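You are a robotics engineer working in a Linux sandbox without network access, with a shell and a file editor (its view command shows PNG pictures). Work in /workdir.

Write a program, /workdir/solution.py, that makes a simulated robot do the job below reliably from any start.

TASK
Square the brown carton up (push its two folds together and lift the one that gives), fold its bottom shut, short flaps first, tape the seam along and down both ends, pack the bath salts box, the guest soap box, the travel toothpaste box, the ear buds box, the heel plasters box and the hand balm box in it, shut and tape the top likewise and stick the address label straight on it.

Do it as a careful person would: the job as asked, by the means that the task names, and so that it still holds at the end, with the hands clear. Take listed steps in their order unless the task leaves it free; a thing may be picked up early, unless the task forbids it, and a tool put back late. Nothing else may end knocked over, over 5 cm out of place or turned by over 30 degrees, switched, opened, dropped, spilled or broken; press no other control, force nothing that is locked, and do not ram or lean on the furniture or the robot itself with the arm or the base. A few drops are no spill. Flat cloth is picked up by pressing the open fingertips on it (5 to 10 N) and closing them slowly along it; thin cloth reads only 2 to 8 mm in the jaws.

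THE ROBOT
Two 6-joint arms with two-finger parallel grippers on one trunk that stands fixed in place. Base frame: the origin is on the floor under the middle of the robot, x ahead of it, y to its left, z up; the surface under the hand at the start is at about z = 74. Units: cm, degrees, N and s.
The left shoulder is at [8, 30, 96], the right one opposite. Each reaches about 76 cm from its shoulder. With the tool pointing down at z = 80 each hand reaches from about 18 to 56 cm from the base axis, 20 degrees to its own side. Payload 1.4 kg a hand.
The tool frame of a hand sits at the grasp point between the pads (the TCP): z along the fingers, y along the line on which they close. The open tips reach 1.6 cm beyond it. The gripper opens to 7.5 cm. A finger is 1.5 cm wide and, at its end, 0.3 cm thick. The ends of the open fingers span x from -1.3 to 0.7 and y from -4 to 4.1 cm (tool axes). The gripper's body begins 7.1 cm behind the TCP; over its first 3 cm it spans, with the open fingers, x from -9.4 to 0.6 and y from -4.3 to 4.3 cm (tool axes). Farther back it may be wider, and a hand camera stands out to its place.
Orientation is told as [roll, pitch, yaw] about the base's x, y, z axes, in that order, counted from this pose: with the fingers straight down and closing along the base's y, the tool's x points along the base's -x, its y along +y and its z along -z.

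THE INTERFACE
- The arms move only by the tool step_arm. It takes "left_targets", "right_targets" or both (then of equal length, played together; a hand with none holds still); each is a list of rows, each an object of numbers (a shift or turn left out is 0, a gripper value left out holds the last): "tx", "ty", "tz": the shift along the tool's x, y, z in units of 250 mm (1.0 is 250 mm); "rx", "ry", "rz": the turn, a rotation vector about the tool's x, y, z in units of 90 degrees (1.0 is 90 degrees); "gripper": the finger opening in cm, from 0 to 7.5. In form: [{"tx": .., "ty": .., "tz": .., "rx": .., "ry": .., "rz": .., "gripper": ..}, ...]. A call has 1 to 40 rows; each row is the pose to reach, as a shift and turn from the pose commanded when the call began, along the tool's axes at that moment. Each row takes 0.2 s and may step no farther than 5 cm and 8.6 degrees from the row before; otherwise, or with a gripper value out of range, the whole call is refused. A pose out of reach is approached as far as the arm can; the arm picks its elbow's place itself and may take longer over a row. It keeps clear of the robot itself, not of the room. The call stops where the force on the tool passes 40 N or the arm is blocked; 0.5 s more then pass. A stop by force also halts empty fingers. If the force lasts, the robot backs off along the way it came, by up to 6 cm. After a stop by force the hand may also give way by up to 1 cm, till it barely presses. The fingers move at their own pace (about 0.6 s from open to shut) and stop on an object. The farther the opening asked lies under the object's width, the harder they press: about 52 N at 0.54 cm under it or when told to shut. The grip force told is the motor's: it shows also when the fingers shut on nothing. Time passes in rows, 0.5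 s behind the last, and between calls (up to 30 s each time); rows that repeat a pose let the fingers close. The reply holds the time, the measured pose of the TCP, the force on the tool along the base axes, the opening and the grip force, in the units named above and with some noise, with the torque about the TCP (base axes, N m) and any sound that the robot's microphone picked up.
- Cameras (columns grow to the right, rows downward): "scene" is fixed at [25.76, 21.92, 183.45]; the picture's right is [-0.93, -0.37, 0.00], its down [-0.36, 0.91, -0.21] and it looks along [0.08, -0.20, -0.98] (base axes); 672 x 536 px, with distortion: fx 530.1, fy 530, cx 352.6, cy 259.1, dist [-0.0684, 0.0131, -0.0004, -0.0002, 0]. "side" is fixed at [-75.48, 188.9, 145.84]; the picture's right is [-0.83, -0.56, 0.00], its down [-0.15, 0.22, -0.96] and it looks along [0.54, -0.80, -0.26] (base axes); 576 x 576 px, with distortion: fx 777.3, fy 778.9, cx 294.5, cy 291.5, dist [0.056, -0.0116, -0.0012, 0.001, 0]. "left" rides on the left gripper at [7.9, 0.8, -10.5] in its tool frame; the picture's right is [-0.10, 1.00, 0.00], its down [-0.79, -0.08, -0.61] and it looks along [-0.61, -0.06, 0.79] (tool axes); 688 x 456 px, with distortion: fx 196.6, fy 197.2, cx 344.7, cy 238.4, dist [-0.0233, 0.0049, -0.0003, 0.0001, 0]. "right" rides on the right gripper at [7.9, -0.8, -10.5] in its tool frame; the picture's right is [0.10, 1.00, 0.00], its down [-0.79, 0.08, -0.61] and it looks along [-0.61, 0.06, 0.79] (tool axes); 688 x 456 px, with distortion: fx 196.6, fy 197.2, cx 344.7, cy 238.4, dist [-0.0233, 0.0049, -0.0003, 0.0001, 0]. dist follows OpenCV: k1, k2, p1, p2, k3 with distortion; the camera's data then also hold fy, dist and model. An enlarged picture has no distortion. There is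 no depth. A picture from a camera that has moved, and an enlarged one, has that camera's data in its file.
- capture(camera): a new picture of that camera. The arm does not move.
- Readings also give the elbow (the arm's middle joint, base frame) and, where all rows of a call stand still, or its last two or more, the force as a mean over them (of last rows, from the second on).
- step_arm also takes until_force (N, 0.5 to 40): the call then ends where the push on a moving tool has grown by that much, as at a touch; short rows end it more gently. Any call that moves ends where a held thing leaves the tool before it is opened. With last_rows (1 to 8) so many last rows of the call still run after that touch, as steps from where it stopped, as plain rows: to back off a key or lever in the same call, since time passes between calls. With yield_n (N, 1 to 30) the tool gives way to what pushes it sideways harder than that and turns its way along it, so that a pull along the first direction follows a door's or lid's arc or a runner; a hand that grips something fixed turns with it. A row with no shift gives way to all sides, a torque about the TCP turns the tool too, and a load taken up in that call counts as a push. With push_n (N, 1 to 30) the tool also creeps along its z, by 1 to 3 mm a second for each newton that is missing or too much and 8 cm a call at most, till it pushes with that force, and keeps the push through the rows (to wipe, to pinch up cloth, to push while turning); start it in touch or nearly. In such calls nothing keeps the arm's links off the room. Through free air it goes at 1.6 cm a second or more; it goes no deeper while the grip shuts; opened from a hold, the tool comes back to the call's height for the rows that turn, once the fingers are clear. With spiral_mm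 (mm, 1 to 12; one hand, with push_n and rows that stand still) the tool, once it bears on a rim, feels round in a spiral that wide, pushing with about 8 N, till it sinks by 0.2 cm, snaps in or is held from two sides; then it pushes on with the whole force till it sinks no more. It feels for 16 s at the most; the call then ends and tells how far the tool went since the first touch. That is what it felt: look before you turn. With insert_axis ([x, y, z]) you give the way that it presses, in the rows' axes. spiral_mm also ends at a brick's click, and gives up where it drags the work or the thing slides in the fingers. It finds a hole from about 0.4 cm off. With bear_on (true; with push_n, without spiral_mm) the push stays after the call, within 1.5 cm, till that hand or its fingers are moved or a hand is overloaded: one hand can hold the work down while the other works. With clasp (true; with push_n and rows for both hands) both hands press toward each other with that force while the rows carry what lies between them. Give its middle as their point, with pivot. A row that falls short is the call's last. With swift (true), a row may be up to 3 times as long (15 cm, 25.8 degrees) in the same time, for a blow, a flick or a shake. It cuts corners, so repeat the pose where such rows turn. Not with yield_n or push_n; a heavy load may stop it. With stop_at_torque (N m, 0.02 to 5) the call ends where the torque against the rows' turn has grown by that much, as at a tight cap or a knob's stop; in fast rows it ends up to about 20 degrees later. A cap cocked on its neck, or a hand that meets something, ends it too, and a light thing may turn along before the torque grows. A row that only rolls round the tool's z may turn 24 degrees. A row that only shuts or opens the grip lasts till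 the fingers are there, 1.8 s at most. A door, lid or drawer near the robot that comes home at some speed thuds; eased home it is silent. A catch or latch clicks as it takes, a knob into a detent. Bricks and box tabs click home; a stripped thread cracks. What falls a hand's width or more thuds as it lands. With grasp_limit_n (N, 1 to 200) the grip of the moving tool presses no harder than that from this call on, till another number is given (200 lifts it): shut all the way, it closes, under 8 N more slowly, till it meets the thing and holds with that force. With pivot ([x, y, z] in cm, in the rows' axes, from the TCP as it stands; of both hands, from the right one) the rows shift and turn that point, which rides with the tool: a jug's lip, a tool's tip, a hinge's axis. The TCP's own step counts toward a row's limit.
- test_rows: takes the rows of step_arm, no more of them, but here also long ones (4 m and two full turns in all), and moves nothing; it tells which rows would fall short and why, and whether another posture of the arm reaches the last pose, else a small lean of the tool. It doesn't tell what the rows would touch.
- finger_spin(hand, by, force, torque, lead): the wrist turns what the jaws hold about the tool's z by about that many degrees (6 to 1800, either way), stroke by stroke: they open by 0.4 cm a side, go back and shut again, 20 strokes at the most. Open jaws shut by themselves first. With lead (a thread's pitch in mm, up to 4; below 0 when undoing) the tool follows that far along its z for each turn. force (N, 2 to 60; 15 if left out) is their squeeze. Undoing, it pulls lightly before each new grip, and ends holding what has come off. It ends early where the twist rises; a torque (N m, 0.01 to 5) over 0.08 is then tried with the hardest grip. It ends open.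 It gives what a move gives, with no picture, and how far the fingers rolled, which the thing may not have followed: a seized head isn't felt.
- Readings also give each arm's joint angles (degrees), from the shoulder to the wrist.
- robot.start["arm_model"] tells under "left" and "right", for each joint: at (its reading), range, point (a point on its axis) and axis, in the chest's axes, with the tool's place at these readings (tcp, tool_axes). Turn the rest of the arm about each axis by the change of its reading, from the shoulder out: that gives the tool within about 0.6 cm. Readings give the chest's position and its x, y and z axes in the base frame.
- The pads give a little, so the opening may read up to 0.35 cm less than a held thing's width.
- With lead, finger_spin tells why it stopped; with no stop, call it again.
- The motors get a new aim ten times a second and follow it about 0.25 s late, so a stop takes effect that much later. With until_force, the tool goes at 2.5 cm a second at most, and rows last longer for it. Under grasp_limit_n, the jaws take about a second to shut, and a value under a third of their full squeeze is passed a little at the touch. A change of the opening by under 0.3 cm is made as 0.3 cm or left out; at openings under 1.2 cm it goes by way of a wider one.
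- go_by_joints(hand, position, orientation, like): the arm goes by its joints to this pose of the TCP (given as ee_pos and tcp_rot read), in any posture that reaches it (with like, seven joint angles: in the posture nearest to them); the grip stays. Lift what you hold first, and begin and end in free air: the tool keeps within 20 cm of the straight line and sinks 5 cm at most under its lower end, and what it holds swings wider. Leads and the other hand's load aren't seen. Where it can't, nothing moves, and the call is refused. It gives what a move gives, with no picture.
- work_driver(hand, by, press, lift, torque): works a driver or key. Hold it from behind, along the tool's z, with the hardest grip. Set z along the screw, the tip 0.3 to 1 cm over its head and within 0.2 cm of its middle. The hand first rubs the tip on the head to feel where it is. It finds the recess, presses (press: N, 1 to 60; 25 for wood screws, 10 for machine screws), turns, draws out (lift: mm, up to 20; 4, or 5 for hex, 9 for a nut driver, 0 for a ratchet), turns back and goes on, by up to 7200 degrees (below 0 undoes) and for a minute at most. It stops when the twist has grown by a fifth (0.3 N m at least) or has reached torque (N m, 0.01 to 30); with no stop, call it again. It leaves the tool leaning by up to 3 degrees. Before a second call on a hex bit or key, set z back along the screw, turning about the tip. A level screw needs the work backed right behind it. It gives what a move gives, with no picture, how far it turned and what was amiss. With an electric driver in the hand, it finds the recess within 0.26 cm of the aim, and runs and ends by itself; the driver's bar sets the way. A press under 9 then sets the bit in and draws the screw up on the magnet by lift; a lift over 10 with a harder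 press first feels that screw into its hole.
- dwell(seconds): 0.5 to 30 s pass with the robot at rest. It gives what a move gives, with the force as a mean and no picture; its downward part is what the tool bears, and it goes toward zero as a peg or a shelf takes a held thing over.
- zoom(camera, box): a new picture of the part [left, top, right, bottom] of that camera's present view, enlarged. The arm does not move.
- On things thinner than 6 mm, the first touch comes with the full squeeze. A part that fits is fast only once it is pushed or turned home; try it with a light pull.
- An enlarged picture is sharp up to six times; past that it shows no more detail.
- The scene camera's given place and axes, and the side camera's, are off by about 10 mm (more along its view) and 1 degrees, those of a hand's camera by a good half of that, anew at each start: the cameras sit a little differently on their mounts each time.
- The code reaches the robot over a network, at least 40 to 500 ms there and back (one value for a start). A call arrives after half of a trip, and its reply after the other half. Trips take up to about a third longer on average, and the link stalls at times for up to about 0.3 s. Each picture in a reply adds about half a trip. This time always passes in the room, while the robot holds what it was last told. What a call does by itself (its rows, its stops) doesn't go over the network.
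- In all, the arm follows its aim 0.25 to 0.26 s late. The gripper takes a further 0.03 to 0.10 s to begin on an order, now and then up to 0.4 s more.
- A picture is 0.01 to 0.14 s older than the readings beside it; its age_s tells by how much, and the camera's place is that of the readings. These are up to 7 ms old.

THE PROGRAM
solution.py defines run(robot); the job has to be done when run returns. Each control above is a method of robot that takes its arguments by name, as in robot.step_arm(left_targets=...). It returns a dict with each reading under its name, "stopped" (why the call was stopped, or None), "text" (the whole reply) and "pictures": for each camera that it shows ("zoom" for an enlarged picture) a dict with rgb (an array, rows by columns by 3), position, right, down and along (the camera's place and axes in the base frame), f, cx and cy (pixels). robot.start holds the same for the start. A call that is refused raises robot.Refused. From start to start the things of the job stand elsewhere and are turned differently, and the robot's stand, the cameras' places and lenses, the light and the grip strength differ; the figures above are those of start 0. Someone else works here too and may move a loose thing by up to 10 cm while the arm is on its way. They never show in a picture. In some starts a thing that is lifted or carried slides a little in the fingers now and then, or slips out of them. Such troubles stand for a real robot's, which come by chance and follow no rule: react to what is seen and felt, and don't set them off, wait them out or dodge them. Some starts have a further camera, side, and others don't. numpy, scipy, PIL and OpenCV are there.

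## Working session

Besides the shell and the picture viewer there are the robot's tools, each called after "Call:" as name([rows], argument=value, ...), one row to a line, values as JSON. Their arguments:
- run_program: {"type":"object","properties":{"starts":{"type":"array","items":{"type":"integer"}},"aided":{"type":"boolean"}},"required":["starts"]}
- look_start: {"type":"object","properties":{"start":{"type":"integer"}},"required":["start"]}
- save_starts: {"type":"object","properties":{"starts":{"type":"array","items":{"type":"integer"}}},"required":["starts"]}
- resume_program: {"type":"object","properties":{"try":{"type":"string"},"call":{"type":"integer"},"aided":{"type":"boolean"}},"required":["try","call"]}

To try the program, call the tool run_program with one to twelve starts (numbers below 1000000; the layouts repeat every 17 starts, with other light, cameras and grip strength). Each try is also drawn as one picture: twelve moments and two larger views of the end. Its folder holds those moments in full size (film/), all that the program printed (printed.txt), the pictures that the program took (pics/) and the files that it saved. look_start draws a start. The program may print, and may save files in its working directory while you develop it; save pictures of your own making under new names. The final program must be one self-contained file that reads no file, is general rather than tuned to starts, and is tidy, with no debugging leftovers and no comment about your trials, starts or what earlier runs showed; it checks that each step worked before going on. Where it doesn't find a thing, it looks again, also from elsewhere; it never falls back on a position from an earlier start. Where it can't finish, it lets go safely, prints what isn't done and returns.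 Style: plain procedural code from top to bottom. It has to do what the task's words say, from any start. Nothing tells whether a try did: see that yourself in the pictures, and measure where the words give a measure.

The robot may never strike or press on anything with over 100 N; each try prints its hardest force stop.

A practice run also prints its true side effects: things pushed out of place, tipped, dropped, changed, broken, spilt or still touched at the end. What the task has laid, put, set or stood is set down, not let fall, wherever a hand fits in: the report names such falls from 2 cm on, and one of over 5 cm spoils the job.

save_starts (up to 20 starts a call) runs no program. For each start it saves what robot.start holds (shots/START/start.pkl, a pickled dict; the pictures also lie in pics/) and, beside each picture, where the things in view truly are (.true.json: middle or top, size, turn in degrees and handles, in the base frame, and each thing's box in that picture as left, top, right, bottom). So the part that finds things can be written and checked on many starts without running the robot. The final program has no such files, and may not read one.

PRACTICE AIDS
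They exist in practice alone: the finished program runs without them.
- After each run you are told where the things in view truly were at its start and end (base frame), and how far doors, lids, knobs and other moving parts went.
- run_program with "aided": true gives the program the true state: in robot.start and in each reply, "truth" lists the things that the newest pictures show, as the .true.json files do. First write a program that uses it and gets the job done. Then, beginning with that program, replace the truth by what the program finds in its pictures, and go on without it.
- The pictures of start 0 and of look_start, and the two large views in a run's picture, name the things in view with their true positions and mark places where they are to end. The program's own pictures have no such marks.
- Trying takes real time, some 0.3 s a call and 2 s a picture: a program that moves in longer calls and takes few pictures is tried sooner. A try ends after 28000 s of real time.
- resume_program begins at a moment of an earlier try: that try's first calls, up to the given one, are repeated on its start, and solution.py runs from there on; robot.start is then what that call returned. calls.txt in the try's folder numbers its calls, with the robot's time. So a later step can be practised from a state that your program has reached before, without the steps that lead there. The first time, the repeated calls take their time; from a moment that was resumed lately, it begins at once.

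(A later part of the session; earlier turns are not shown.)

```bash
cd /workdir && cat src/see.py
```

```text
# ---------------------------------------------------------------- pictures

# Colours against the table's: log red/green, log green/blue, log brightness, and the spreads of hue and of brightness.
PALETTE = [("table", 0.0, 0.01, -0.08, 0.04, 0.2), ("table", 0.02, 0.05, -0.5, 0.05, 0.25), ("floor", 0.24, 0.0, -0.45, 0.06, 0.4),
           ("dark", -0.07, -0.18, -1.3, 0.09, 0.4), ("white", -0.05, -0.12, 0.15, 0.04, 0.2),
           ("brown", 0.16, 0.17, -0.4, 0.05, 0.3), ("brown", 0.24, 0.28, -1.1, 0.07, 0.4), ("tape", 0.45, 0.65, -0.7, 0.13, 0.4),
           ("red", 1.1, -0.12, -1.4, 0.2, 0.5), ("pink", 0.58, -0.22, -0.75, 0.12, 0.45), ("purple", 0.23, -0.66, -0.85, 0.12, 0.45),
           ("blue", -0.5, -0.55, -0.75, 0.13, 0.45), ("yellow", 0.14, 1.0, -0.3, 0.16, 0.4), ("green", -0.28, 0.22, -0.45, 0.12, 0.45)]
COARSE = 170
PIXEL_ERROR, EDGE_ERROR = 1.2, 0.15


def told_pose(picture):
    return np.array(picture["position"], float), axes_of(*(unit(np.array(picture[key], float)) for key in ("right", "down", "along")))


def lens_of(picture):
    return np.array([[picture["f"], 0, picture["cx"]], [0, picture.get("fy", picture["f"]), picture["cy"]], [0, 0, 1]], float)


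def begin_seeing():
    """Note where the cameras are told to sit: the scene camera in the room, the others on their hands."""
    S.wide = {camera: S.robot.start["pictures"][camera] for camera in ("scene",) + HANDS}
    S.mount = {camera: told_pose(picture) for camera, picture in S.wide.items()}
    S.mount.update({hand: compose(invert(read_pose(hand)), S.mount[hand]) for hand in HANDS})
    S.flaw["scene"], S.white, S.former = np.zeros(6), {}, {}


def true_mount(camera, change=0.0):
    flaw = (S.flaw[camera] + change)[0 if camera == "scene" else 6:]
    return compose(S.mount[camera], (flaw[:3], from_rotvec(np.radians(flaw[3:6]))))


def camera_pose(camera, q, change=0.0):
    mount = true_mount(camera, change)
    return mount if camera == "scene" else compose(pose_at(camera, q, S.flaw[camera] + change), mount)


def view_pose(view, changes={}):
    flaw = (S.flaw[view.camera] + changes.get(view.camera, 0.0)).tobytes()
    if view.placed[0] != flaw:
        view.placed = flaw, camera_pose(view.camera, view.q, changes.get(view.camera, 0.0))
    return view.placed[1]


def project(lens, pose, points):
    """Pixel places and depths of points."""
    seen = (points - pose[0]) @ pose[1]
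    depth = np.maximum(seen[..., 2], 1.0)
    return seen[..., :2] / depth[..., None] * lens.diagonal()[:2] + lens[:2, 2], depth


def rays(lens, pose, pixels):
    return unit(vec(pixels[..., 0], pixels[..., 1], 1) @ np.linalg.inv(lens).T @ pose[1].T)


def hues(logs):
    return vec(logs[..., 0] - logs[..., 1], logs[..., 1] - logs[..., 2], logs[..., 1])


def behind_arms(eye, directions):
    """Which of these rays the robot's arms stop."""
    balls = np.vstack([body_balls(hand, where(hand), hand_balls(gap(hand))) for hand in HANDS])
    distance = norm(balls[:, :3] - eye)
    balls, distance = balls[distance > 6.5], distance[distance > 6.5]
    cone = np.sqrt(1 - np.minimum((balls[:, 3] + 0.3 + 0.015 * distance) / distance, 0.95) ** 2)
    return (directions @ unit(balls[:, :3] - eye).T > cone).any(-1)


def table_colour(colours, guess):
    """The commonest colour near a guess, or the guess if there is little of it."""
    colour = np.median(colours[colours[:, 1] > np.median(colours[:, 1])], 0) if guess is None else guess
    for _ in range(5):
        weights = np.exp(-((hues(colours - colour) / (0.04, 0.04, 0.3)) ** 2).sum(1) / 2) + 1e-9
        if weights.sum() < 100:
            break
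        colour = np.average(colours, 0, weights)
    return colour


def make_view(camera, picture):
    """A picture made ready for fitting: its edges, and coarse maps of its colours and of what the arms leave free."""
    rgb, lens = picture["rgb"], lens_of(picture)
    if "dist" in picture:
        rgb = cv2.undistort(rgb, lens, np.array(picture["dist"], float))
    q = None if camera == "scene" else inverse(camera, *compose(told_pose(picture), invert(S.mount[camera])))
    view = SimpleNamespace(camera=camera, q=q, placed=[None], shares={}, lens=lens, rgb=cv2.GaussianBlur(rgb.astype(np.float32), (0, 0), 0.6) + 8)
    scale = COARSE / max(rgb.shape[:2])
    small = cv2.resize(np.log(view.rgb), None, fx=scale, fy=scale, interpolation=cv2.INTER_AREA)
    view.coarse = np.array([[scale, 0, scale / 2 - 0.5], [0, scale, scale / 2 - 0.5], [0, 0, 1]]) @ lens
    pose = view_pose(view)
    view.rays = rays(view.coarse, pose, vec(*np.indices(small.shape[:2])[::-1]))
    view.free = ~behind_arms(pose[0], view.rays)
    spots = pose[0] + view.rays * (TABLE - pose[0][2]) / np.minimum(view.rays[..., 2:], -0.01)
    on_table = view.free & (abs(spots[..., :2] - (48, 0)) < (14, 60)).all(-1)
    if "dist" in picture:
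        S.white[camera] = table_colour(small[on_table], S.white.get(camera, S.white.get("scene")))
    entries = np.array([entry[1:] for entry in PALETTE])
    spreads = entries[:, (3, 3, 4)]
    cost = (((hues(small - S.white[camera])[..., None, :] - entries[:, :3]) / spreads) ** 2).sum(-1) / 2 + np.log(spreads).sum(1)
    odds = np.exp(cost.min(-1, keepdims=True) - cost)
    view.colours = (odds / odds.sum(-1, keepdims=True)).astype(np.float32)
    return view


def shoot(camera, around=None):
    """A list with the camera's view, enlarged round some points if these are given; empty if they lie outside it."""
    if around is None:
        return [make_view(camera, S.robot.capture(camera=camera)["pictures"][camera])]
    q = None if camera == "scene" else inverse(camera, *read_pose(camera))
    pixels, depth = project(lens_of(S.wide[camera]), camera_pose(camera, q), around)
    size = np.array(S.wide[camera]["rgb"].shape[1::-1])
    middle, half = (pixels.min(0) + pixels.max(0)) / 2, np.maximum(np.ptp(pixels, axis=0) / 2, size / 12)
    low, high = np.clip([middle - half, middle + half], 0, size).astype(int)
    if (high - low).min() < 30 or depth.max() < 5:
        return []
    return [make_view(camera, S.robot.zoom(camera=camera, box=[*map(int, low), *map(int, high)])["pictures"]["zoom"])]


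def share_of(view, colours):
    """For each coarse pixel, how sure it is to have one of these colours."""
    if colours not in view.shares:
        view.shares[colours] = view.colours @ np.array([entry[0] in colours for entry in PALETTE], np.float32)
    return view.shares[colours]


# ---------------------------------------------------------------- fitting things to pictures
# A thing is a list of parts, each a block or the cylinder within one. A change of a thing holds a shift and a turn
# in the room's axes, and for the carton also changes of its shear and of its eight flaps; a camera's adds to its flaw.

FLAPS = tuple((face, end) for end in ENDS for face in SHORT_FACES + LONG_FACES)


@functools.lru_cache(64)
def carton_shape(shear, angles):
    return [one for blocks in carton_parts(dict(zip(FLAPS, angles)), shear).values() for one in blocks]


def changed(name, change):
    """A thing's pose after a change, and the carton's shear and flaps."""
    change = np.r_[change, np.zeros(15)][:15]
    pose = S.pose[name][0] + change[:3], from_rotvec(np.radians(change[3:6])) @ S.pose[name][1]
    folds = S.shear + change[6], tuple(S.flaps.get(flap, 0.0) + more for flap, more in zip(FLAPS, change[7:]))
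    return (on_table(pose, carton_shape(*folds)) if name == "carton" else pose, *folds)


def parts_of(name, changes={}):
    """Places, axes and half sizes of a thing's parts."""
    pose, *folds = changed(name, changes.get(name, 0.0))
    places, axes, halves = map(np.array, zip(*(carton_shape(*folds) if name == "carton" else THINGS[name].parts)))
    return (*compose(pose, (places, axes)), halves)


@functools.cache
def wireframe(name):
    """The corners of a thing's parts, and points along their edges with the edge's way and its two faces' normals."""
    corners, samples = [], []
    for k, (_, _, half) in enumerate(THINGS[name].parts):
        sides = 24 if k in THINGS[name].round else 4
        normals = toward(np.arange(sides) * 360 / sides)
        ring = toward((np.arange(sides) + 0.5) * 360 / sides) / cos_sin(180 / sides)[0] * half
        corners += [(k, *(corner + z * Z)) for corner in ring for z in (-half[2], half[2])]
        edges = [(ring[i - 1] + up * half, ring[i] + up * half, normals[i], up) for i in range(sides) for up in (Z, -Z)]
        edges += [(ring[i - 1] - Z * half, ring[i - 1] + Z * half, normals[i - 1], normals[i]) for i in range(sides)]
        for a, b, first, second in edges:
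            count = round(norm(b - a) / 1.0)
            samples += [(k, *(a + (b - a) * (i + 1) / (count + 1)), *unit(b - a), *first, *second) for i in range(count)]
    corners, samples = np.array(corners), np.array(samples)
    return (corners[:, 0].astype(int), corners[:, 1:]), (samples[:, 0].astype(int), *samples[:, 1:].reshape(-1, 4, 3).swapaxes(0, 1))


def corners_of(name, changes={}):
    part, points = wireframe(name)[0]
    return point_of(pick(parts_of(name, changes), part), points)


def silhouette(view, name, corners, changes={}):
    """A coarse mask of a thing, its area with what lies outside the view, and its pixels to a cm."""
    (pixels, depth), part = project(view.coarse, view_pose(view, changes), corners), wireframe(name)[0][0]
    mask, pixels = np.zeros(view.free.shape, np.uint8), (pixels * 8).astype(np.int32)
    for k in range(part[-1] + 1) if depth.max() > 3 else ():
        cv2.fillConvexPoly(mask, cv2.convexHull(pixels[part == k]), 1, shift=3)
    return mask, cv2.contourArea(cv2.convexHull(pixels)) / 64, view.coarse[0, 0] / depth.mean()


def likeness(views, name, changes={}):
    """For each view, how well a thing's colours fill its outline and end there, and how much of the outline is in sight."""
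    corners, results = corners_of(name, changes), []
    for view in views:
        mask, whole, scale = silhouette(view, name, corners, changes)
        width = 2 * max(1, round(min(1.5 * scale, 8))) + 1
        share = share_of(view, THINGS[name].colours)
        inside, ring = share[(mask > 0) & view.free], share[(cv2.dilate(mask, np.ones((width, width), np.uint8)) > mask) & view.free]
        in_sight = min(1.0, len(inside) / (whole + 1)) * min(1.0, whole / 150)
        results.append((inside.mean() - ring.mean(), in_sight) if len(inside) and len(ring) else (0, 0))
    return np.array(results).T


def outline_score(views, names, changes={}):
    return sum((quality - 0.2) @ in_sight for quality, in_sight in (likeness(views, name, changes) for name in names))


def accept(changes):
    for name, change in changes.items():
        if name in S.flaw:
            S.flaw[name] = S.flaw[name] + change
            continue
        pose, shear, angles = changed(name, change)
        if name == "carton":
            S.shear, S.flaps = shear, dict(zip(FLAPS, angles))
        note(name, pose)


def climb(score, name, steps, rounds=3):
    """Change a thing or camera by ever smaller steps, one number at a time, as long as that raises a score."""
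    change = np.zeros(len(steps))
    best = score({name: change})
    for moves in [np.diag(steps)[np.nonzero(steps)] / 2 ** k for k in range(rounds)]:
        for _ in range(8):
            before = best
            for trial in (*moves, *-moves):
                value = score({name: change + trial})
                if value > best:
                    best, change = value, change + trial
            if best == before:
                break
    accept({name: change})
    return best


def obstructed(eye, points, blocks):
    """For each point and block, whether the block lies in the way from the eye to the point."""
    places, axes, halves = blocks
    start = apply(transposed(axes), eye - places)
    way = np.einsum("nj,mjk->nmk", points - eye, axes)
    way[abs(way) < 1e-9] = 1e-9
    ends = (np.array([-1, 1])[:, None, None, None] * (halves + 0.06) - start) / way
    enter, leave = ends.min(0).max(-1), ends.max(0).min(-1)
    return (enter < leave) & (enter < 1) & (leave > 0)


def edge_points(name, changes={}):
    part, points = wireframe(name)[1][:2]
    return point_of(pick(parts_of(name, changes), part), points)


def edge_profiles(view, name, changes, reach, others):
    """For the points in sight on the outlines of a thing's parts: their numbers, the places across the edge that are
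    looked at, the change of colour at each, the edge's normal and the pixels to a cm."""
    pose, parts = view_pose(view, changes), parts_of(name, changes)
    part, points, *directions = wireframe(name)[1]
    points = point_of(pick(parts, part), points)
    way, first, second = (apply(parts[1][part], direction) for direction in directions)
    sight = points - pose[0]
    pixels, depth = project(view.lens, pose, points)
    size = np.array(view.rgb.shape[1::-1])
    faces = np.sum([(normal * sight).sum(1) < 0 for normal in (first, second)], 0)
    shown = (faces == 1) | (faces == 2) & (name in BOX_SIZES)
    k = np.nonzero(shown & (depth > 4) & (abs(pixels - size / 2) < size / 2 - 4).all(1))[0]
    column, row = (pixels[k] / size * view.free.shape[::-1]).astype(int).T
    k = k[view.free[row, column]]
    hidden = obstructed(pose[0], points[k], [np.concatenate(pair) for pair in zip(parts, others)])
    hidden[np.arange(len(k)), part[k]] = False
    k = k[~hidden.any(1)]
    along = unit(project(view.lens, pose, points[k] + 0.05 * way[k])[0] - pixels[k] + 1e-9)
    normal, scale = along[:, ::-1] * (-1, 1), view.lens[0, 0] / depth[k]
    line = pixels[k, None] + (np.maximum(reach * scale, 3.0)[:, None] * np.linspace(-1, 1, 25))[..., None] * normal[:, None]
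    strip = (line + np.array([-0.25, 0, 0.25])[:, None, None, None] * (scale[:, None] * along)[:, None]).astype(np.float32)
    colours = sum(cv2.remap(view.rgb, places, None, cv2.INTER_LINEAR, borderMode=cv2.BORDER_REPLICATE) for places in strip) if len(k) else np.ones((0, 25, 3))
    slope = ndimage.gaussian_filter1d(colours / colours.mean(1, keepdims=True), 1.2, axis=1, order=1, mode="nearest")
    return k, line, norm(hues(slope) * (6.0, 4.5, 1.5)), normal, scale


def others_than(name):
    """The blocks that may hide a thing."""
    blocks = [STAND, MAST] + [one for key, blocks in S.blocks.items() for one in blocks if key != name and not (name == "carton" and key in CARTON_PARTS)]
    return [np.array(part) for part in zip(*blocks)]


def edge_matches(view, name, changes, reach, others):
    """Where the picture has an edge near each point in sight: its number, the edge's place and normal, and its pixels to a cm."""
    k, line, contrast, normal, scale = edge_profiles(view, name, changes, reach, others)
    peaks = (contrast >= np.roll(contrast, 1, 1)) & (contrast >= np.roll(contrast, -1, 1)) & (contrast > 0.03)
    best = (peaks * contrast / (contrast + 0.15) * (1 - 0.7 * np.linspace(-1, 1, 25) ** 2))[:, 1:-1].argmax(1) + 1
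    rows = np.arange(len(k))
    before, at, after = (contrast[rows, best + i] for i in (-1, 0, 1))
    finer = np.clip(0.5 * (before - after) / np.minimum(before - 2 * at + after, -1e-9), -0.5, 0.5)
    found = line[rows, best] + finer[:, None] * (line[:, 1] - line[:, 0])
    return (*pick((k, found, normal, scale), peaks[rows, best]), len(k))


def snap_to_edges(views, names, spreads, reaches=(1.2, 0.8, 0.5, 0.35, 0.35)):
    """Fit the edges of things to those in the views. Spreads tell how far each number of a thing or camera may be off.

    Gives for each thing the share of its edges in sight that were found in their places."""
    changes = {name: np.zeros(len(spread)) for name, spread in spreads.items()}
    unknowns = [(name, k) for name, spread in spreads.items() for k in np.nonzero(spread)[0]]
    others = {name: others_than(name) for name in names}

    def misses(changes):
        points = {name: edge_points(name, changes) for name in names}
        poses = [view_pose(view, changes) for view in views]
        return np.concatenate([((project(views[i].lens, poses[i], points[name][k])[0] - found) * normal).sum(1) / scale
                               for (i, name), (k, found, normal, scale, _) in matches.items()])

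    for reach in reaches:
        matches = {(i, name): edge_matches(view, name, changes, reach, others[name]) for i, view in enumerate(views) for name in names}
        errors = np.concatenate([np.hypot(EDGE_ERROR, PIXEL_ERROR / match[3]) for match in matches.values()])
        miss = misses(changes)
        slopes = np.array([misses({**changes, name: changes[name] + 0.01 * (np.arange(len(changes[name])) == k)}) - miss for name, k in unknowns]).T / 0.01
        firmness = np.array([spreads[name][k] ** -2.0 for name, k in unknowns])
        pull = firmness * [changes[name][k] + (S.flaw[name][k] if name in S.flaw else 0) for name, k in unknowns]
        step = np.zeros(len(unknowns))
        for _ in range(4):
            weights = 1 / (errors ** 2 * (1 + ((miss + slopes @ step) / np.maximum(reach / 4, errors / 2.5)) ** 2))
            step = -np.linalg.solve(slopes.T * weights @ slopes + np.diag(firmness), slopes.T * weights @ miss + pull)
        for (name, k), more in zip(unknowns, step):
            changes[name][k] += more
    owner = np.concatenate([[name] * len(match[0]) for (_, name), match in matches.items()])
    fine = abs(misses(changes)) < 1.2 * errors
    accept(changes)
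    return {name: fine[owner == name].sum() / (10 + sum(match[-1] for key, match in matches.items() if key[1] == name)) for name in names}
```

```bash
cd /workdir && cat src/find.py
```

```text
# ---------------------------------------------------------------- finding things and calibrating

def thing(colours, parts, height, width=5.0, round=(), solid=None, anchor=np.zeros(3)):
    """Its colours and parts, the height of its frame, the width and middle of its patch of colour, and the blocks to keep clear of."""
    return SimpleNamespace(colours=colours, parts=parts, height=height, width=width, round=round, solid=solid or parts, anchor=anchor)


def box_thing(size, colours):
    return thing(colours, [block((0, 0, 0), np.array(size) / 2)], TABLE + size[2] / 2)


BOX_SIZES = {"heel plasters box": (7.5, 5.0, 2.4), "travel toothpaste box": (11.5, 3.4, 2.8), "guest soap box": (8.2, 5.2, 3.0),
             "bath salts box": (8.8, 5.2, 4.0), "hand balm box": (5.6, 4.8, 4.0), "ear buds box": (7.8, 4.8, 3.8)}
BOX_COLOURS = ("red pink", "white green", "purple", "white pink", "yellow", "blue pink")
LABEL = block((0, 0, 0), (3.8, 5.7, 0.02))
THINGS = {
    "carton": thing("brown tape", carton_shape(90.0, (0.0,) * 8), TABLE + 0.62, 25),
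    "leaflet": thing("white brown tape", [block((0, -2.95, 0), (21, 0.2, 14.85), turn(X, -26.8))], 87.3),
    "gun": thing("red tape", [block((-9, -1.7, -0.4), (6.35, 1.1, 2.1)), block((3.6, 0.9, 0.1), (5.3, 5.3, 2.4)),
                              block((3.6, 0.9, 2.55), (3.65, 3.65, 0.05)), block((14.17, -5.05, 0.1), (1.2, 1.2, 2.6))], 76.9, 10,
                 round=(1, 2, 3), anchor=vec(3.6, 0.9, 0)),
    "label": thing("white", [LABEL], 81.5, 8, solid=[LABEL, block((0, 2.6, -3.8), (6, 5.9, 3.7))]),
    **{name: box_thing(size, colours) for (name, size), colours in zip(BOX_SIZES.items(), BOX_COLOURS)}}
ON_TABLE = np.array([1.0, 1, 0, 0, 0, 4])
FLAW_SPREAD = {"scene": np.array([0.7, 0.7, 2.0, 0.8, 0.8, 0.8]),
               **{hand: np.array([0.4, 0.4, 0.5, 2.2, 1.5, 3.5, 0.4, 0.4, 1.1, 0.4, 0.4, 0.4, 0.2, 0.25, 0.3, 0.2, 0.4, 0]) for hand in HANDS}}
UNKNOWN = [block((70, 0, 78), (52, 80, 4.5)), block((75, 0, 90), (15, 60, 14))]
# Postures of the left arm from which its camera sees the table; the right arm takes their mirror images.
SURVEY = np.array([(35, 6, 152, -50, 70, 86), (8, 28, 120, 75, 65, -99), (25, 30, 102, 76, 56, 54), (-45, 44, 74, 77, -19, 73),
                   (-44, 57, 47, 69, -23, 108), (-51, 54, 37, 75, -34, -91), (-64, 14, 158, -75, -27, -99), (-66, -1, 158, -40, -76, 47)], float)


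def note(name, pose):
    if name == "carton":
        note_carton(pose)
    else:
        S.pose[name], S.blocks[name] = pose[:2], blocks_at(pose, THINGS[name].solid)


def forget(name):
    if name in S.pose:
        S.former[name] = S.pose.pop(name)
    for key in CARTON_PARTS if name == "carton" else [name]:
        S.blocks.pop(key, None)


def surroundings(name, by=3.0):
    """Points round a thing, that far out."""
    return (corners_of(name)[:, None] + by * vec(*grid((-1, 1), (-1, 1), (-0.3, 0.3)))).reshape(-1, 3)


def without_others(view, name):
    """A view with all known things but one left out."""
    taken = sum((silhouette(view, known, corners_of(known))[0] for known in THINGS if known in S.pose and known != name), np.uint8(~view.free))
    return SimpleNamespace(**{**vars(view), "free": view.free & (cv2.dilate(taken, np.ones((2, 2))) == 0)})


def colour_votes(views, places, colours):
    """For each place of a grid, in how many views it has one of these colours and in how many it is in sight."""
    votes = 0
    for view in views:
        pixels, depth = project(view.coarse, view_pose(view), places)
        layers = np.dstack([share_of(view, colours) * view.free, view.free])
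        votes = votes + cv2.remap(layers, pixels.astype(np.float32), None, cv2.INTER_LINEAR) * (depth > 5)[..., None]
    return votes


def patches(views, name):
    """Places where the views have a patch of a thing's colours."""
    places = vec(*np.meshgrid(np.arange(10, 92), np.arange(-72, 72)), THINGS[name].height)
    votes = colour_votes(views, places, THINGS[name].colours)
    near, wide = (cv2.GaussianBlur(votes[..., 0] / (votes[..., 1] + 0.2), (0, 0), k * THINGS[name].width) for k in (0.35, 1.0))
    peaks = (near - wide == cv2.dilate(near - wide, np.ones((5, 5)))) & (near - wide > 0.04)
    return places[peaks][np.argsort((wide - near)[peaks])[:6]]


def quality_of(views, name):
    quality, in_sight = likeness(views, name)
    return quality @ in_sight / (in_sight.sum() + 0.05)


def find(name, views, axes=turn(Z, np.arange(0, 180, 30.0)), places=None):
    """Search views for a thing that is turned about one of these ways; gives how well it fits, or 0."""
    whole, views, tries, results = views, [without_others(view, name) for view in views], [], [(0, None)]
    for place, R in itertools.product(patches(views, name) if places is None else places, axes):
        S.pose[name] = place - R @ THINGS[name].anchor, R
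        tries.append((outline_score(views, [name]), S.pose[name]))
    starts = []
    for _, S.pose[name] in sorted(tries, key=lambda one: -one[0])[:4]:
        climb(lambda changes: outline_score(views, [name], changes), name, 2 * ON_TABLE)
        starts.append(S.pose[name])
    if name in S.former:
        starts += [(S.former[name][0], turn(Z, by) @ S.former[name][1]) for by in ((0, 90) if name in BOX_SIZES else (0,))]
    for S.pose[name] in starts:
        if quality_of(views, name) > 0.2:
            edges = snap_to_edges(whole, [name], {name: 3 * ON_TABLE}, (1.5, 1.2, 0.8, 0.5, 0.35, 0.35))[name]
            fit = quality_of(views, name) + 2 * edges
            results.append((fit * (fit > 1.3), S.pose[name]))
    fit, pose = max(results, key=lambda one: one[0])
    S.pose.pop(name, None)
    if fit:
        note(name, pose)
    if fit and (name != "gun" or handle_found(whole)):
        return fit
    forget(name)
    return 0


def flat_axes(heading):
    """The carton's axes when it lies on its front wall with its bottom to the robot."""
    along = toward(heading)
    return axes_of(along, -Z, np.cross(along, -Z))


HINTS = {"carton": [flat_axes(np.arange(-135, -44, 15.0))], "label": [turn(Z, np.arange(-150, -29, 30.0))],
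         "leaflet": [turn(Z, vec(-90)), vec(*grid(np.arange(66, 100, 6), np.arange(-30, 31, 10), 87.3))],
         "gun": [turn(Z, np.arange(0, 360, 20.0))]}


RESTING = [turn(Z, np.arange(0, 360, 20.0)) @ R for R in (np.eye(3), turn(X, 180), turn(X, -90), turn(Y, 90))]


def find_all(views):
    """Search views for all things that are not known yet; of the two white boxes, the one that fits better comes first."""
    white = {name: 0 for name in BOX_SIZES if "white" in THINGS[name].colours and name not in S.pose}
    for name in THINGS:
        if name not in S.pose and name not in white:
            find(name, views, *HINTS.get(name, ()))
    for name in white:
        white[name] = find(name, views)
        forget(name)
    for name in sorted(white, key=white.get, reverse=True):
        find(name, views)


def found():
    return [name for name in THINGS if name in S.pose]


def calibrate(scene_views, hand_views):
    """Fit the flaws of arms and cameras and the places of all things to the views; gives the things that fit badly or are missing."""
    def fit_all(*reaches):
        return snap_to_edges(views, found(), {**FLAW_SPREAD, **{name: 3 * ON_TABLE for name in found()}}, reaches)

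    views = scene_views + hand_views
    find_all(scene_views)
    if len(found()) < 3:
        return list(THINGS)
    for hand in HANDS:
        own = [view for view in hand_views if view.camera == hand]
        climb(lambda changes: outline_score(own, found(), changes), hand, np.r_[2, 2, 2, 3, 3, 3, np.zeros(12)], 2)
    shares = fit_all(2.0, 1.6, 1.2, 0.8, 0.5)
    doubtful = ["gun", "hand balm box"] + [name for name in THINGS if shares.get(name, 0) < 0.7]
    for _ in range(3):
        for name in doubtful:
            forget(name)
        find_all(views)
        shares = fit_all(1.2, 1.0, 0.8, 0.6, 0.5, 0.35, 0.35)
        doubtful = [name for name in THINGS if shares.get(name, 0) < 0.55]
        if not doubtful:
            break
    dbg(' '.join(f'{k[:2]}{x*100:.0f}' for k, x in shares.items()))
    return doubtful


def survey_poses(hand):
    return [posture(hand, q) for q in SURVEY]


def survey():
    """Look at the table from above and from both hands, to find the things and the flaws of arms and cameras."""
    for name in THINGS:
        forget(name)
    S.blocks["unknown"] = UNKNOWN
    fingers(left=0, right=0)
    park(*sorted(HANDS, key=lambda hand: -abs(where(hand)[0][1])))
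    scene_views, hand_views = shoot("scene"), []
    for hand in HANDS:
        for pose in survey_poses(hand):
            go(hand, pose)
            rest()
            hand_views += shoot(hand)
        park(hand)
    del S.blocks["unknown"]
    missing = [name for name in calibrate(scene_views, hand_views) if name not in S.pose]
    require(not missing, "found no " + ", ".join(missing))
    S.near_edge, S.seen = min(corners_of(name)[:, 0].min() for name in THINGS), carton_state()


def views_of(name):
    """Enlarged views of a thing from all the cameras that face it."""
    return [view for camera in S.wide for view in shoot(camera, surroundings(name))]


def viewpoint(hand, points, normal):
    """A pose from which a hand's camera sees points of a surface as squarely as it can, past its own fingers."""
    rng, mount, middle = np.random.default_rng(0), true_mount(hand), points.mean(0)
    eyes = middle + rng.uniform(14, 30, (6000, 1)) * unit(normal + 0.5 * Z + rng.normal(0, 0.5, (6000, 3)))
    R = ORIENTATIONS[rng.integers(len(ORIENTATIONS), size=6000)]
    poses = eyes - R @ mount[0], R
    sight = unit(((points[:, None] - eyes)[..., None, :] @ R @ mount[1])[..., 0, :])
    past = (sight[..., 2] > 0.7) & ((sight[..., 1] < -0.15) | (abs(sight[..., 0]) > 0.4))
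    poses, facing = pick(poses, past.all(0)), unit(eyes - middle)[past.all(0)] @ normal
    margins = margin(hand, poses, riding(hand), room(), arm_now(other(hand)))
    return pick(poses, np.argmax(np.minimum(margins, 3) + facing))


def handle_votes(views):
    """In how many views the gun's handle is red where it is taken to be, and in how many that place is in sight."""
    places = point_of(S.pose["gun"], vec(np.linspace(-14, -5, 10)[None], -1.7, 1.2))
    return colour_votes(views, places, "red").mean((0, 1))


def handle_found(views):
    """The round roll fits any turn of the gun, so turn the gun about it to where the handle is seen."""
    before, anchor = S.pose["gun"], THINGS["gun"].anchor
    alone, tries = [without_others(view, "gun") for view in views], []
    for R in turn(Z, np.arange(0, 360, 3.0)):
        S.pose["gun"] = point_of(before, anchor) - R @ anchor, R
        red, in_sight = handle_votes(alone)
        tries.append((red / (in_sight + 0.5), S.pose["gun"]))
    share, pose = max(tries, key=lambda one: one[0])
    S.pose["gun"] = pose if angle_between(pose[1], before[1]) > 15 else before
    snap_to_edges(views, ["gun"], {"gun": 2 * ON_TABLE})
    return share > 0.09


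def search(name):
    """Find a thing that is not where it was: from here, with the arms out of the way, and then from elsewhere."""
    forget(name)
    views = [view for camera in S.wide for view in shoot(camera)]
    for hand, pose in [(hand, PARK[hand]) for hand in HANDS] + [pair for poses in zip(*map(survey_poses, HANDS)) for pair in zip(HANDS, poses)]:
        if find(name, views, *HINTS.get(name, ())):
            return
        if margin(hand, pose, riding(hand), room(), arm_now(other(hand))) > 1:
            go(hand, pose)
            views += shoot(hand) + (shoot("scene") if pose is PARK[hand] else [])
    forget(name)
    raise Trouble(f"the {name} is nowhere to be seen")


def note_box(name, size, pose):
    BOX_SIZES[name], THINGS[name] = size, box_thing(size, THINGS[name].colours)
    wireframe.cache_clear()
    note(name, (pose[0] * (1, 1, 0) + THINGS[name].height * Z, pose[1]))


def fits_on_some_face(name, views):
    """Try a box on each of its faces, as it may have tumbled."""
    size, pose = BOX_SIZES[name], S.pose[name]
    fits = [(0.72, size, pose)]
    for k, yaw in itertools.product(range(3), (0, 90)):
        note_box(name, (*sorted(np.delete(size, k), reverse=True), size[k]), (pose[0], pose[1] @ turn(Z, yaw)))
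        fit = snap_to_edges(views, [name], {name: 2 * ON_TABLE}, (1.5, 1.2, 0.8, 0.5, 0.35, 0.35))[name]
        fits.append((fit + 0.1 * (k == 2), BOX_SIZES[name], S.pose[name]))
    fit, *best = max(fits, key=lambda one: one[0])
    note_box(name, *best)
    dbg('faces', name, np.array([f[0] for f in fits[1:]]) * 10, np.array(BOX_SIZES[name]))
    return fit > 0.72


def still_there(name):
    views = views_of(name)
    fit = snap_to_edges(views, [name], {name: ON_TABLE})[name]
    if name in BOX_SIZES and fit < 0.68 and fits_on_some_face(name, views):
        return True
    return fit > 0.55 and (name != "gun" or handle_votes([without_others(view, name) for view in views]) @ (2, -1) > -0.2)


def relocate(name):
    """Look anew at a thing that lies on the table; gives the shift and turn by which it was found off."""
    before = S.pose.get(name) or S.former[name]
    if name == "carton":
        track()
    elif name not in S.pose or not still_there(name):
        search(name)
    return compose(S.pose[name], invert(before))


def stayed(name):
    """Look at a thing that a hand has come near to; gives the small move of it that was seen."""
    before, goals = S.pose[name], {hand: aimed(hand) for hand in HANDS}
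    moved_by = relocate(name)
    require(norm(S.pose[name][0] - before[0]) < 1.2 and angle_between(S.pose[name][1], before[1]) < 8, f"the {name} has moved")
    for hand, goal in goals.items():
        if norm(aimed(hand)[0] - goal[0]) > 0.5:
            go(hand, goal)
    return moved_by


def seen_from(hand, name):
    """The move that takes a thing to where the hand over it sees it, which also makes up for that arm's errors."""
    before, spread = S.pose[name], np.array([1.0, 1.0, 0.4, 0, 0, 4])
    views = shoot(hand, surroundings(name))
    if views:
        climb(lambda changes: outline_score(views, [name], changes), name, spread)
        fit, seen = snap_to_edges(views, [name], {name: spread})[name], S.pose[name]
        note(name, before)
        dbg('seen from', hand, fit * 100, seen[0] - before[0], angle_between(seen[1], before[1]))
        if fit > 0.6 and norm(seen[0] - before[0]) < 2.4 and angle_between(seen[1], before[1]) < 8:
            return compose(seen, invert(before))
    return stayed(name)


def swing_flap(views, flap):
    """Set a flap to the angle at which the views show its edges best."""
    others, now = others_than("carton"), S.flaps.get(flap, 0.0)
    own = wireframe("carton")[1][0] == 3 + CARTON_PARTS.index(flap)

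    def support(angle):
        change = np.r_[np.zeros(7), [(angle - now) * (one == flap) for one in FLAPS]]
        profiles = [edge_profiles(view, "carton", {"carton": change}, 0.4, others) for view in views]
        contrast = np.concatenate([contrast[own[k], 4:-4].max(1) for k, _, contrast, _, _ in profiles])
        return (contrast / (contrast + 0.08) - 0.45).sum() - abs(angle - now) / 25

    S.flaps[flap] = max(np.r_[now, np.arange(-10.0, 101, 4)], key=support)


def fit_carton(flaps):
    """How well the carton fits new views of it, and its state."""
    views = views_of("carton")
    climb(lambda changes: outline_score(views, ["carton"], changes), "carton", np.r_[1.5 * ON_TABLE, 6.0])
    snap_to_edges(views, ["carton"], {"carton": np.r_[2 * ON_TABLE, 8.0, np.zeros(8)]}, (1.2, 0.8, 0.5))
    for flap in flaps:
        swing_flap(views, flap)
    spread = np.r_[2 * ON_TABLE, 8.0, [5.0 * (flap in flaps) for flap in FLAPS]]
    return snap_to_edges(views, ["carton"], {"carton": spread}, (0.5, 0.35, 0.35))["carton"], carton_state()


def find_carton(views, state):
    """Search views for the carton, folded as in this state, on any of its sides."""
    results = []
    for axes in RESTING if state[1] > 55 else [flat_axes(np.arange(-180, 0, 15.0))]:
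        suppose(state)
        fit = find("carton", views, axes)
        results.append((fit, carton_state() if fit else state))
    fit, best = max(results, key=lambda one: one[0])
    suppose(best)
    return fit


def track(*flaps):
    """Look anew at the carton: its place, its shear and the angles of these flaps.

    If it is not as expected, search for it and look again, with the arms ever farther out of the way."""
    expected, fits = carton_state(), []
    for retreat, hands in ((park, ()), (stand_by, HANDS), (park, HANDS)):
        retreat(*hands)
        fits.append(fit_carton(flaps))
        if fits[-1][0] < 0.6:
            views = [view for camera in S.wide for view in shoot(camera)]
            fits += [fit_carton(flaps) for state in (expected, S.seen) if find_carton(views, state)]
        fit, state = max(fits, key=lambda one: one[0])
        suppose(state if fit > 0.45 else expected)
        if fit > 0.6:
            break
    require(fit > 0.45, "the carton is not to be made out")
    S.seen = state
    return fit


def take_up(hand, name, grip, balls):
    forget(name)
    S.held[hand], S.grip[hand], S.carried[hand] = name, grip, moved(balls, invert(grip))


def empty_hand(hand):
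    for table in (S.grip, S.carried, S.load):
        table.pop(hand, None)
    return S.held.pop(hand)


def let_go(hand, pose, opening):
    """Open the fingers from the thing that they have set down at this pose."""
    note(empty_hand(hand), pose)
    fingers(**{hand: opening}, grasp_limit_n=200)


def look_in_hand(hand):
    """Measure how a thing sits in the hand that holds it."""
    name, before = S.held[hand], S.grip[hand]
    require(gap(hand) > 1.2, f"the {name} has slipped out")
    S.pose[name] = compose(where(hand), invert(before))
    views, spread = views_of(name), np.array([0.6, 0.6, 0.6, 4, 4, 4])
    fit = snap_to_edges(views, [name], {name: spread})[name]
    if fit < 0.6:
        climb(lambda changes: outline_score(views, [name], changes), name, 2 * spread)
        fit = snap_to_edges(views, [name], {name: spread})[name]
    dbg('in hand fit', 100 * fit)
    if fit > 0.5:
        S.grip[hand] = compose(invert(S.pose[name]), where(hand))
        S.carried[hand] = moved(moved(S.carried[hand], before), invert(S.grip[hand]))
    del S.pose[name]
    S.blocks.pop(name, None)
```

```bash
cd /workdir && cat src/plan.py src/job.py
```

```text
# ---------------------------------------------------------------- planning

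PARK = {hand: (vec(15, 58 * SIDE[hand], 100), aim(70 * SIDE[hand], 30)) for hand in HANDS}
WATCH = np.array([40.0, 10, 112, 70, 47, -87])
JOINT_SWEEP = np.array([1.0, 1.0, 0.8, 0.45, 0.35, 0.25])


def orientations():
    """Tool axes spread evenly over all that do not point upward."""
    rings = [(heading, lean) for lean in range(0, 85, 12)
             for heading in np.linspace(0, 360, 1 + int(30 * cos_sin(lean)[1]), endpoint=False)]
    return np.array([aim(heading, lean, heading + np.arange(0, 360, 15.0)) for heading, lean in rings]).reshape(-1, 3, 3)


ORIENTATIONS = orientations()


def room(*without):
    """The blocks of everything that stands about, but for the things named."""
    return [TABLE_TOP, STAND, MAST] + [one for name, blocks in S.blocks.items() if name not in without for one in blocks]


def riding(hand, opening=None):
    """The balls of a hand and of what it carries, in its own frame."""
    return np.vstack([hand_balls(gap(hand) if opening is None else opening), S.carried.get(hand, np.zeros((0, 4)))])


def arm_now(hand):
    return body_balls(hand, where(hand), riding(hand))


def margin(hand, pose, local, blocks, neighbour=None):
    """How much room poses leave: to the joints' ends (a cm for six degrees), to blocks and to other balls."""
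    result = np.array(slack(hand, pose) / 6)
    fine = result > 0
    if fine.any():
        balls = body_balls(hand, [np.broadcast_to(pose[0], fine.shape + (3,))[fine],
                                  np.broadcast_to(pose[1], fine.shape + (3, 3))[fine]], local)
        free = clearance(balls, blocks)
        if neighbour is not None:
            free = np.minimum(free, apart(balls, neighbour) - 1.0)
        result[fine] = np.minimum(result[fine], free)
    return np.where(fine, result, result - 5)


def smoothest(hand, stages):
    """From options (poses and their margins) for each stage of a move, the series that has room and turns least."""
    cost, last, trail = None, None, []
    for poses, margins in stages:
        own = np.maximum(2.0 - margins, 0) ** 2 + 20 * np.maximum(0.3 - margins, 0)
        kept = np.argsort(own)[:1500]
        q = joints_at(hand, pick(poses, kept))[:, 3:] / 30
        before = None
        if last is None:
            cost = own[kept]
        else:
            way = (q * q).sum(1)[:, None] + (last * last).sum(1) - 2 * q @ last.T
            total = cost + way + way ** 2
            before = total.argmin(1)
            cost = total.min(1) + own[kept]
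        trail.append((kept, before))
        last = q
    k, chosen = cost.argmin(), []
    for kept, before in reversed(trail):
        chosen.insert(0, kept[k])
        k = None if before is None else before[k]
    return [pick(poses, k) for (poses, _), k in zip(stages, chosen)], min(m[k] for (_, m), k in zip(stages, chosen))


def route(a, b, clear):
    """Joint angles that lead from a to b through free air: two trees of ways grow till they meet."""
    def span(p, q):
        return abs((q - p) * JOINT_SWEEP).sum(-1)

    def steps(p, q, size=2.5):
        return np.linspace(p, q, 2 + int(span(p, q) / size))[1:]

    def grow(tree, q):
        way = tree[np.argmin(span(np.array([way[-1] for way in tree]), q))]
        line = steps(way[-1], q)
        free = np.argmin(np.r_[clear(line), False])
        if free:
            tree.append(way + [line[-1 if free == len(line) else free * 2 // 3]])
        return free == len(line)

    def shortened(way):
        points, corners = [q for pair in zip(way, way[1:]) for q in steps(*pair, 12.0)], way[:1]
        while points:
            k = next((k for k in range(len(points) - 1, 0, -1) if clear(steps(corners[-1], points[k])).all()), 0)
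            corners, points = corners + [points[k]], points[k + 1:]
        return corners

    rng, trees = np.random.default_rng(0), [[[a]], [[b]]]
    for k in range(500):
        own, opposite = trees[k % 2], trees[1 - k % 2]
        if grow(own, opposite[-1][-1]):
            return shortened(shortened(trees[1][-1] + trees[0][-1][-2::-1])[::-1])[1:]
        samples = own[rng.integers(len(own))][-1] + rng.normal(0, rng.choice((4, 10, 22)), (12, 6)) / np.sqrt(JOINT_SWEEP)
        samples = np.clip(samples, JOINT_LOW + 4, JOINT_HIGH - 4)
        for q in samples[clear(samples)][:2]:
            grow(own, q)
    return []


def go(hand, pose, without=()):
    """Go to a pose by the joints, keeping clear of the room and of the other arm."""
    require(slack(hand, pose) > -2, "a place is out of reach")
    blocks, local = room(*without), riding(hand)
    neighbour = arm_now(other(hand))
    ends = np.array([joints_at(hand, aimed(hand)), joints_at(hand, pose)])

    def distance(q):
        poses = pose_at(hand, q)
        balls = body_balls(hand, poses, local)
        return np.where(slack(hand, poses) > -3, np.minimum(clearance(balls, blocks), apart(balls, neighbour) - 1.0), -99)

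    def clear(q):
        near_ends = at_ends + 0.15 * abs((q[:, None] - ends) * JOINT_SWEEP).sum(-1)
        return distance(q) >= np.minimum(wanted, near_ends.min(1))

    at_ends = distance(ends) - 0.3
    for wanted in (2.0, 1.3, 0.7, 0.1):
        corners = [ends[0]] + route(*ends, clear)
        if corners[1:]:
            break
    require(corners[1:], "the arm finds no free way")
    path = [pose_at(hand, q) for a, b in zip(corners, corners[1:]) for q in np.linspace(a, b, 2 + int(abs(b - a).max() / 4))[1:]]
    move(**{hand: path[:-1] + [pose]}, step=4.0, swing=7.5)
    if hand in S.unsure:
        reset_aim(hand)


def park(*hands):
    for hand in hands:
        go(hand, PARK[hand])


def posture(hand, q):
    """A hand's pose at joint angles that are told for the left arm."""
    return forward(hand, q * np.where(np.isin(range(6), (0, 4, 5)), SIDE[hand], 1))


def stand_by(*hands):
    """Wait beside the work, with the hand's camera on it."""
    for hand in hands:
        go(hand, posture(hand, WATCH))


def lift(by, *hands, step=2.0):
    move(**{hand: [shifted(aimed(hand)[:2], by)] for hand in hands}, step=step)


def backed_off(pose, by=4.5):
    return pose[0] - by * pose[1][..., 2], pose[1]


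def way_out(hand, pose, local, blocks, way, far_enough):
    """Poses that take a hand out of a tight place, each where it has most room."""
    rng, path = np.random.default_rng(0), [pose[:2]]
    shifts, spins = np.cross(rng.normal(0, 0.45, (300, 3)), way), rng.normal(0, 0.055, (300, 3))
    while not far_enough(path[-1]) and len(path) < 30:
        options = path[-1][0] + 1.2 * way + shifts, from_rotvec(spins) @ path[-1][1]
        margins = margin(hand, options, local, blocks, arm_now(other(hand)))
        path.append(pick(options, np.argmax(np.minimum(margins, 2.5) - 0.1 * norm(shifts) - norm(spins))))
    return path


def draw_back(hand):
    """Take a hand away from whatever it may touch."""
    start, local, blocks = where(hand), riding(hand), room()

    def free(pose):
        return norm(pose[0] - start[0]) > 3 and clearance(moved(local, pose), blocks) > 2.5

    paths = [way_out(hand, start, local, blocks, unit(up * Z - start[1][:, 2]), free)[:14] for up in (0.1, 1.0, 10.0)]
    best = max(paths, key=lambda path: sum(min(margin(hand, pose, local, blocks), 2.0) - 2.2 for pose in path))
    move(**{hand: list(itertools.takewhile(lambda pose: slack(hand, pose) > -3, best))}, step=1.2)


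def first_good(options, judge, enough=1.5):
    """The first option whose margin is enough, or else the one with the best."""
    judged = []
    for option in options:
        judged.append((judge(option), option))
        if judged[-1][0] >= enough:
            break
    dbg('first_good', len(judged), max(one[0] for one in judged))
    return max(judged, key=lambda one: one[0])[1]


# ---------------------------------------------------------------- the job

def keep_watch():
    """Look anew at whatever no longer seems to lie where it was."""
    view = shoot("scene")[0]
    for name in ("gun", *SLOTS):
        if name in S.pose and name not in S.packed:
            quality, in_sight = likeness([without_others(view, name)], name)[:, 0]
            if in_sight > 0.3 and quality < 0.38:
                relocate(name)


def clear_table():
    for _ in range(2):
        keep_watch()
        for name in sorted(SLOTS, key=lambda name: -abs(S.pose[name][0][1] + 7)):
            if in_the_way(name):
                move_aside(name)


def facing_up():
    """1 if the carton's top is up, -1 if its bottom is, 0 if it lies on a wall."""
    return round(S.pose["carton"][1][2, 2])


def stand_upside_down():
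    if facing_up() == 0:
        raise_carton("bottom", UPSIDE_DOWN_SPOTS)
        stand_by("left")
        track()
    require(facing_up() == -1, "the carton does not stand on its top")


def set_square():
    carry_by_short_flaps("bottom", spot_pose(UPSIDE_DOWN_SPOTS[0], "bottom"))
    stand_by(*HANDS)
    track()
    require(abs(S.shear - 90) < 9, "the carton is not square")


def fold_long_flaps(end):
    if not shut_enough(end):
        slide_carton(end, seam_spot(end))
        break_long_flaps(end)
    look_at_flaps(LONG_FACES, end)
    require(shut_enough(end), "the long flaps stand too far open")


def turn_over():
    if facing_up() == -1:
        lay_on_side(LYING_SPOTS)
        stand_by("right")
        track()
    if facing_up() == 0:
        raise_carton("top", UPRIGHT_SPOTS)
        stand_by("left")
        track()
    require(facing_up() == 1, "the carton does not stand upright")
    slide_carton("top", spot_pose(PACKING_SPOT, "top"))


def shut_short_top_flaps():
    for name in SLOTS:
        forget(name)
    fold_short_flaps("top")


def put_label_on():
    if "feeder" not in S.blocks:
        take_label()
    if "left" in S.held:
        stick_label()
    check_label()


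STEPS = [("find the things", survey), ("lay the tape gun ready", turn_gun), ("make room", clear_table), ("square the carton up", square_up),
         ("stand the carton on its top", stand_upside_down), ("set the carton square", set_square),
         ("fold the short bottom flaps", fold_short_flaps, "bottom"), ("fold the long bottom flaps", fold_long_flaps, "bottom"),
         ("tape the bottom", tape_seam, "bottom"), ("turn the carton over", turn_over),
         *((f"pack the {name}", pack_box, name) for name in SLOTS),
         ("fold the short top flaps", shut_short_top_flaps), ("fold the long top flaps", fold_long_flaps, "top"),
         ("tape the top", tape_seam, "top"), ("stick the label on", put_label_on), ("put the tape gun back", return_gun)]


def release(hand):
    """After a mishap: note what has slipped out of a hand, let go of a pinched flap and draw the hand back."""
    if S.held.get(hand, "label") != "label" and gap(hand) < 1.2:
        empty_hand(hand)
        fingers(**{hand: 3.0}, grasp_limit_n=200)
    elif hand not in S.held and S.now[hand + "_grip_force"] > 5 and gap(hand) > 0.1:
        fingers(**{hand: min(gap(hand) + 2.5, 7.5)}, grasp_limit_n=200)
    if clearance(moved(riding(hand), where(hand)), room()) < 2.5:
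        draw_back(hand)


def put_back(hand):
    """Set what a hand holds down where it was taken from, and stand by."""
    name = S.held.get(hand)
    if name == "gun":
        lay_gun(S.former[name])
    elif name in SLOTS:
        set_box_down(hand, S.taken_at, S.former[name])
    stand_by(hand)


def take_stock():
    if S.seen:
        track()
        for name in ("gun", *SLOTS):
            if name not in S.pose and name not in S.packed:
                search(name)
        keep_watch()


def worked(step, *details):
    try:
        step(*details)
        return True
    except Exception as trouble:
        dbg(trouble_text(trouble))
        print(f"Trouble: {trouble}")
        return False


def recover():
    for step, *details in [(rest, 1.0)] + [(step, hand) for step in (release, put_back) for hand in HANDS] + [(take_stock,)]:
        worked(step, *details)


def attempt(step, *details):
    """Do a step; after a mishap, get the hands free, look at things anew and try again."""
    for _ in range(5):
        if worked(step, *details):
            return True
        recover()
    return False


def run(robot):
    begin(robot)
    begin_seeing()
    for k, (_, step, *details) in enumerate(STEPS):
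        if not attempt(step, *details):
            print("Not done: " + "; ".join(what for what, *_ in STEPS[k:]))
            if S.home and step is not return_gun:
                attempt(return_gun)
            return
    print("The parcel is packed, taped and labelled.")
```

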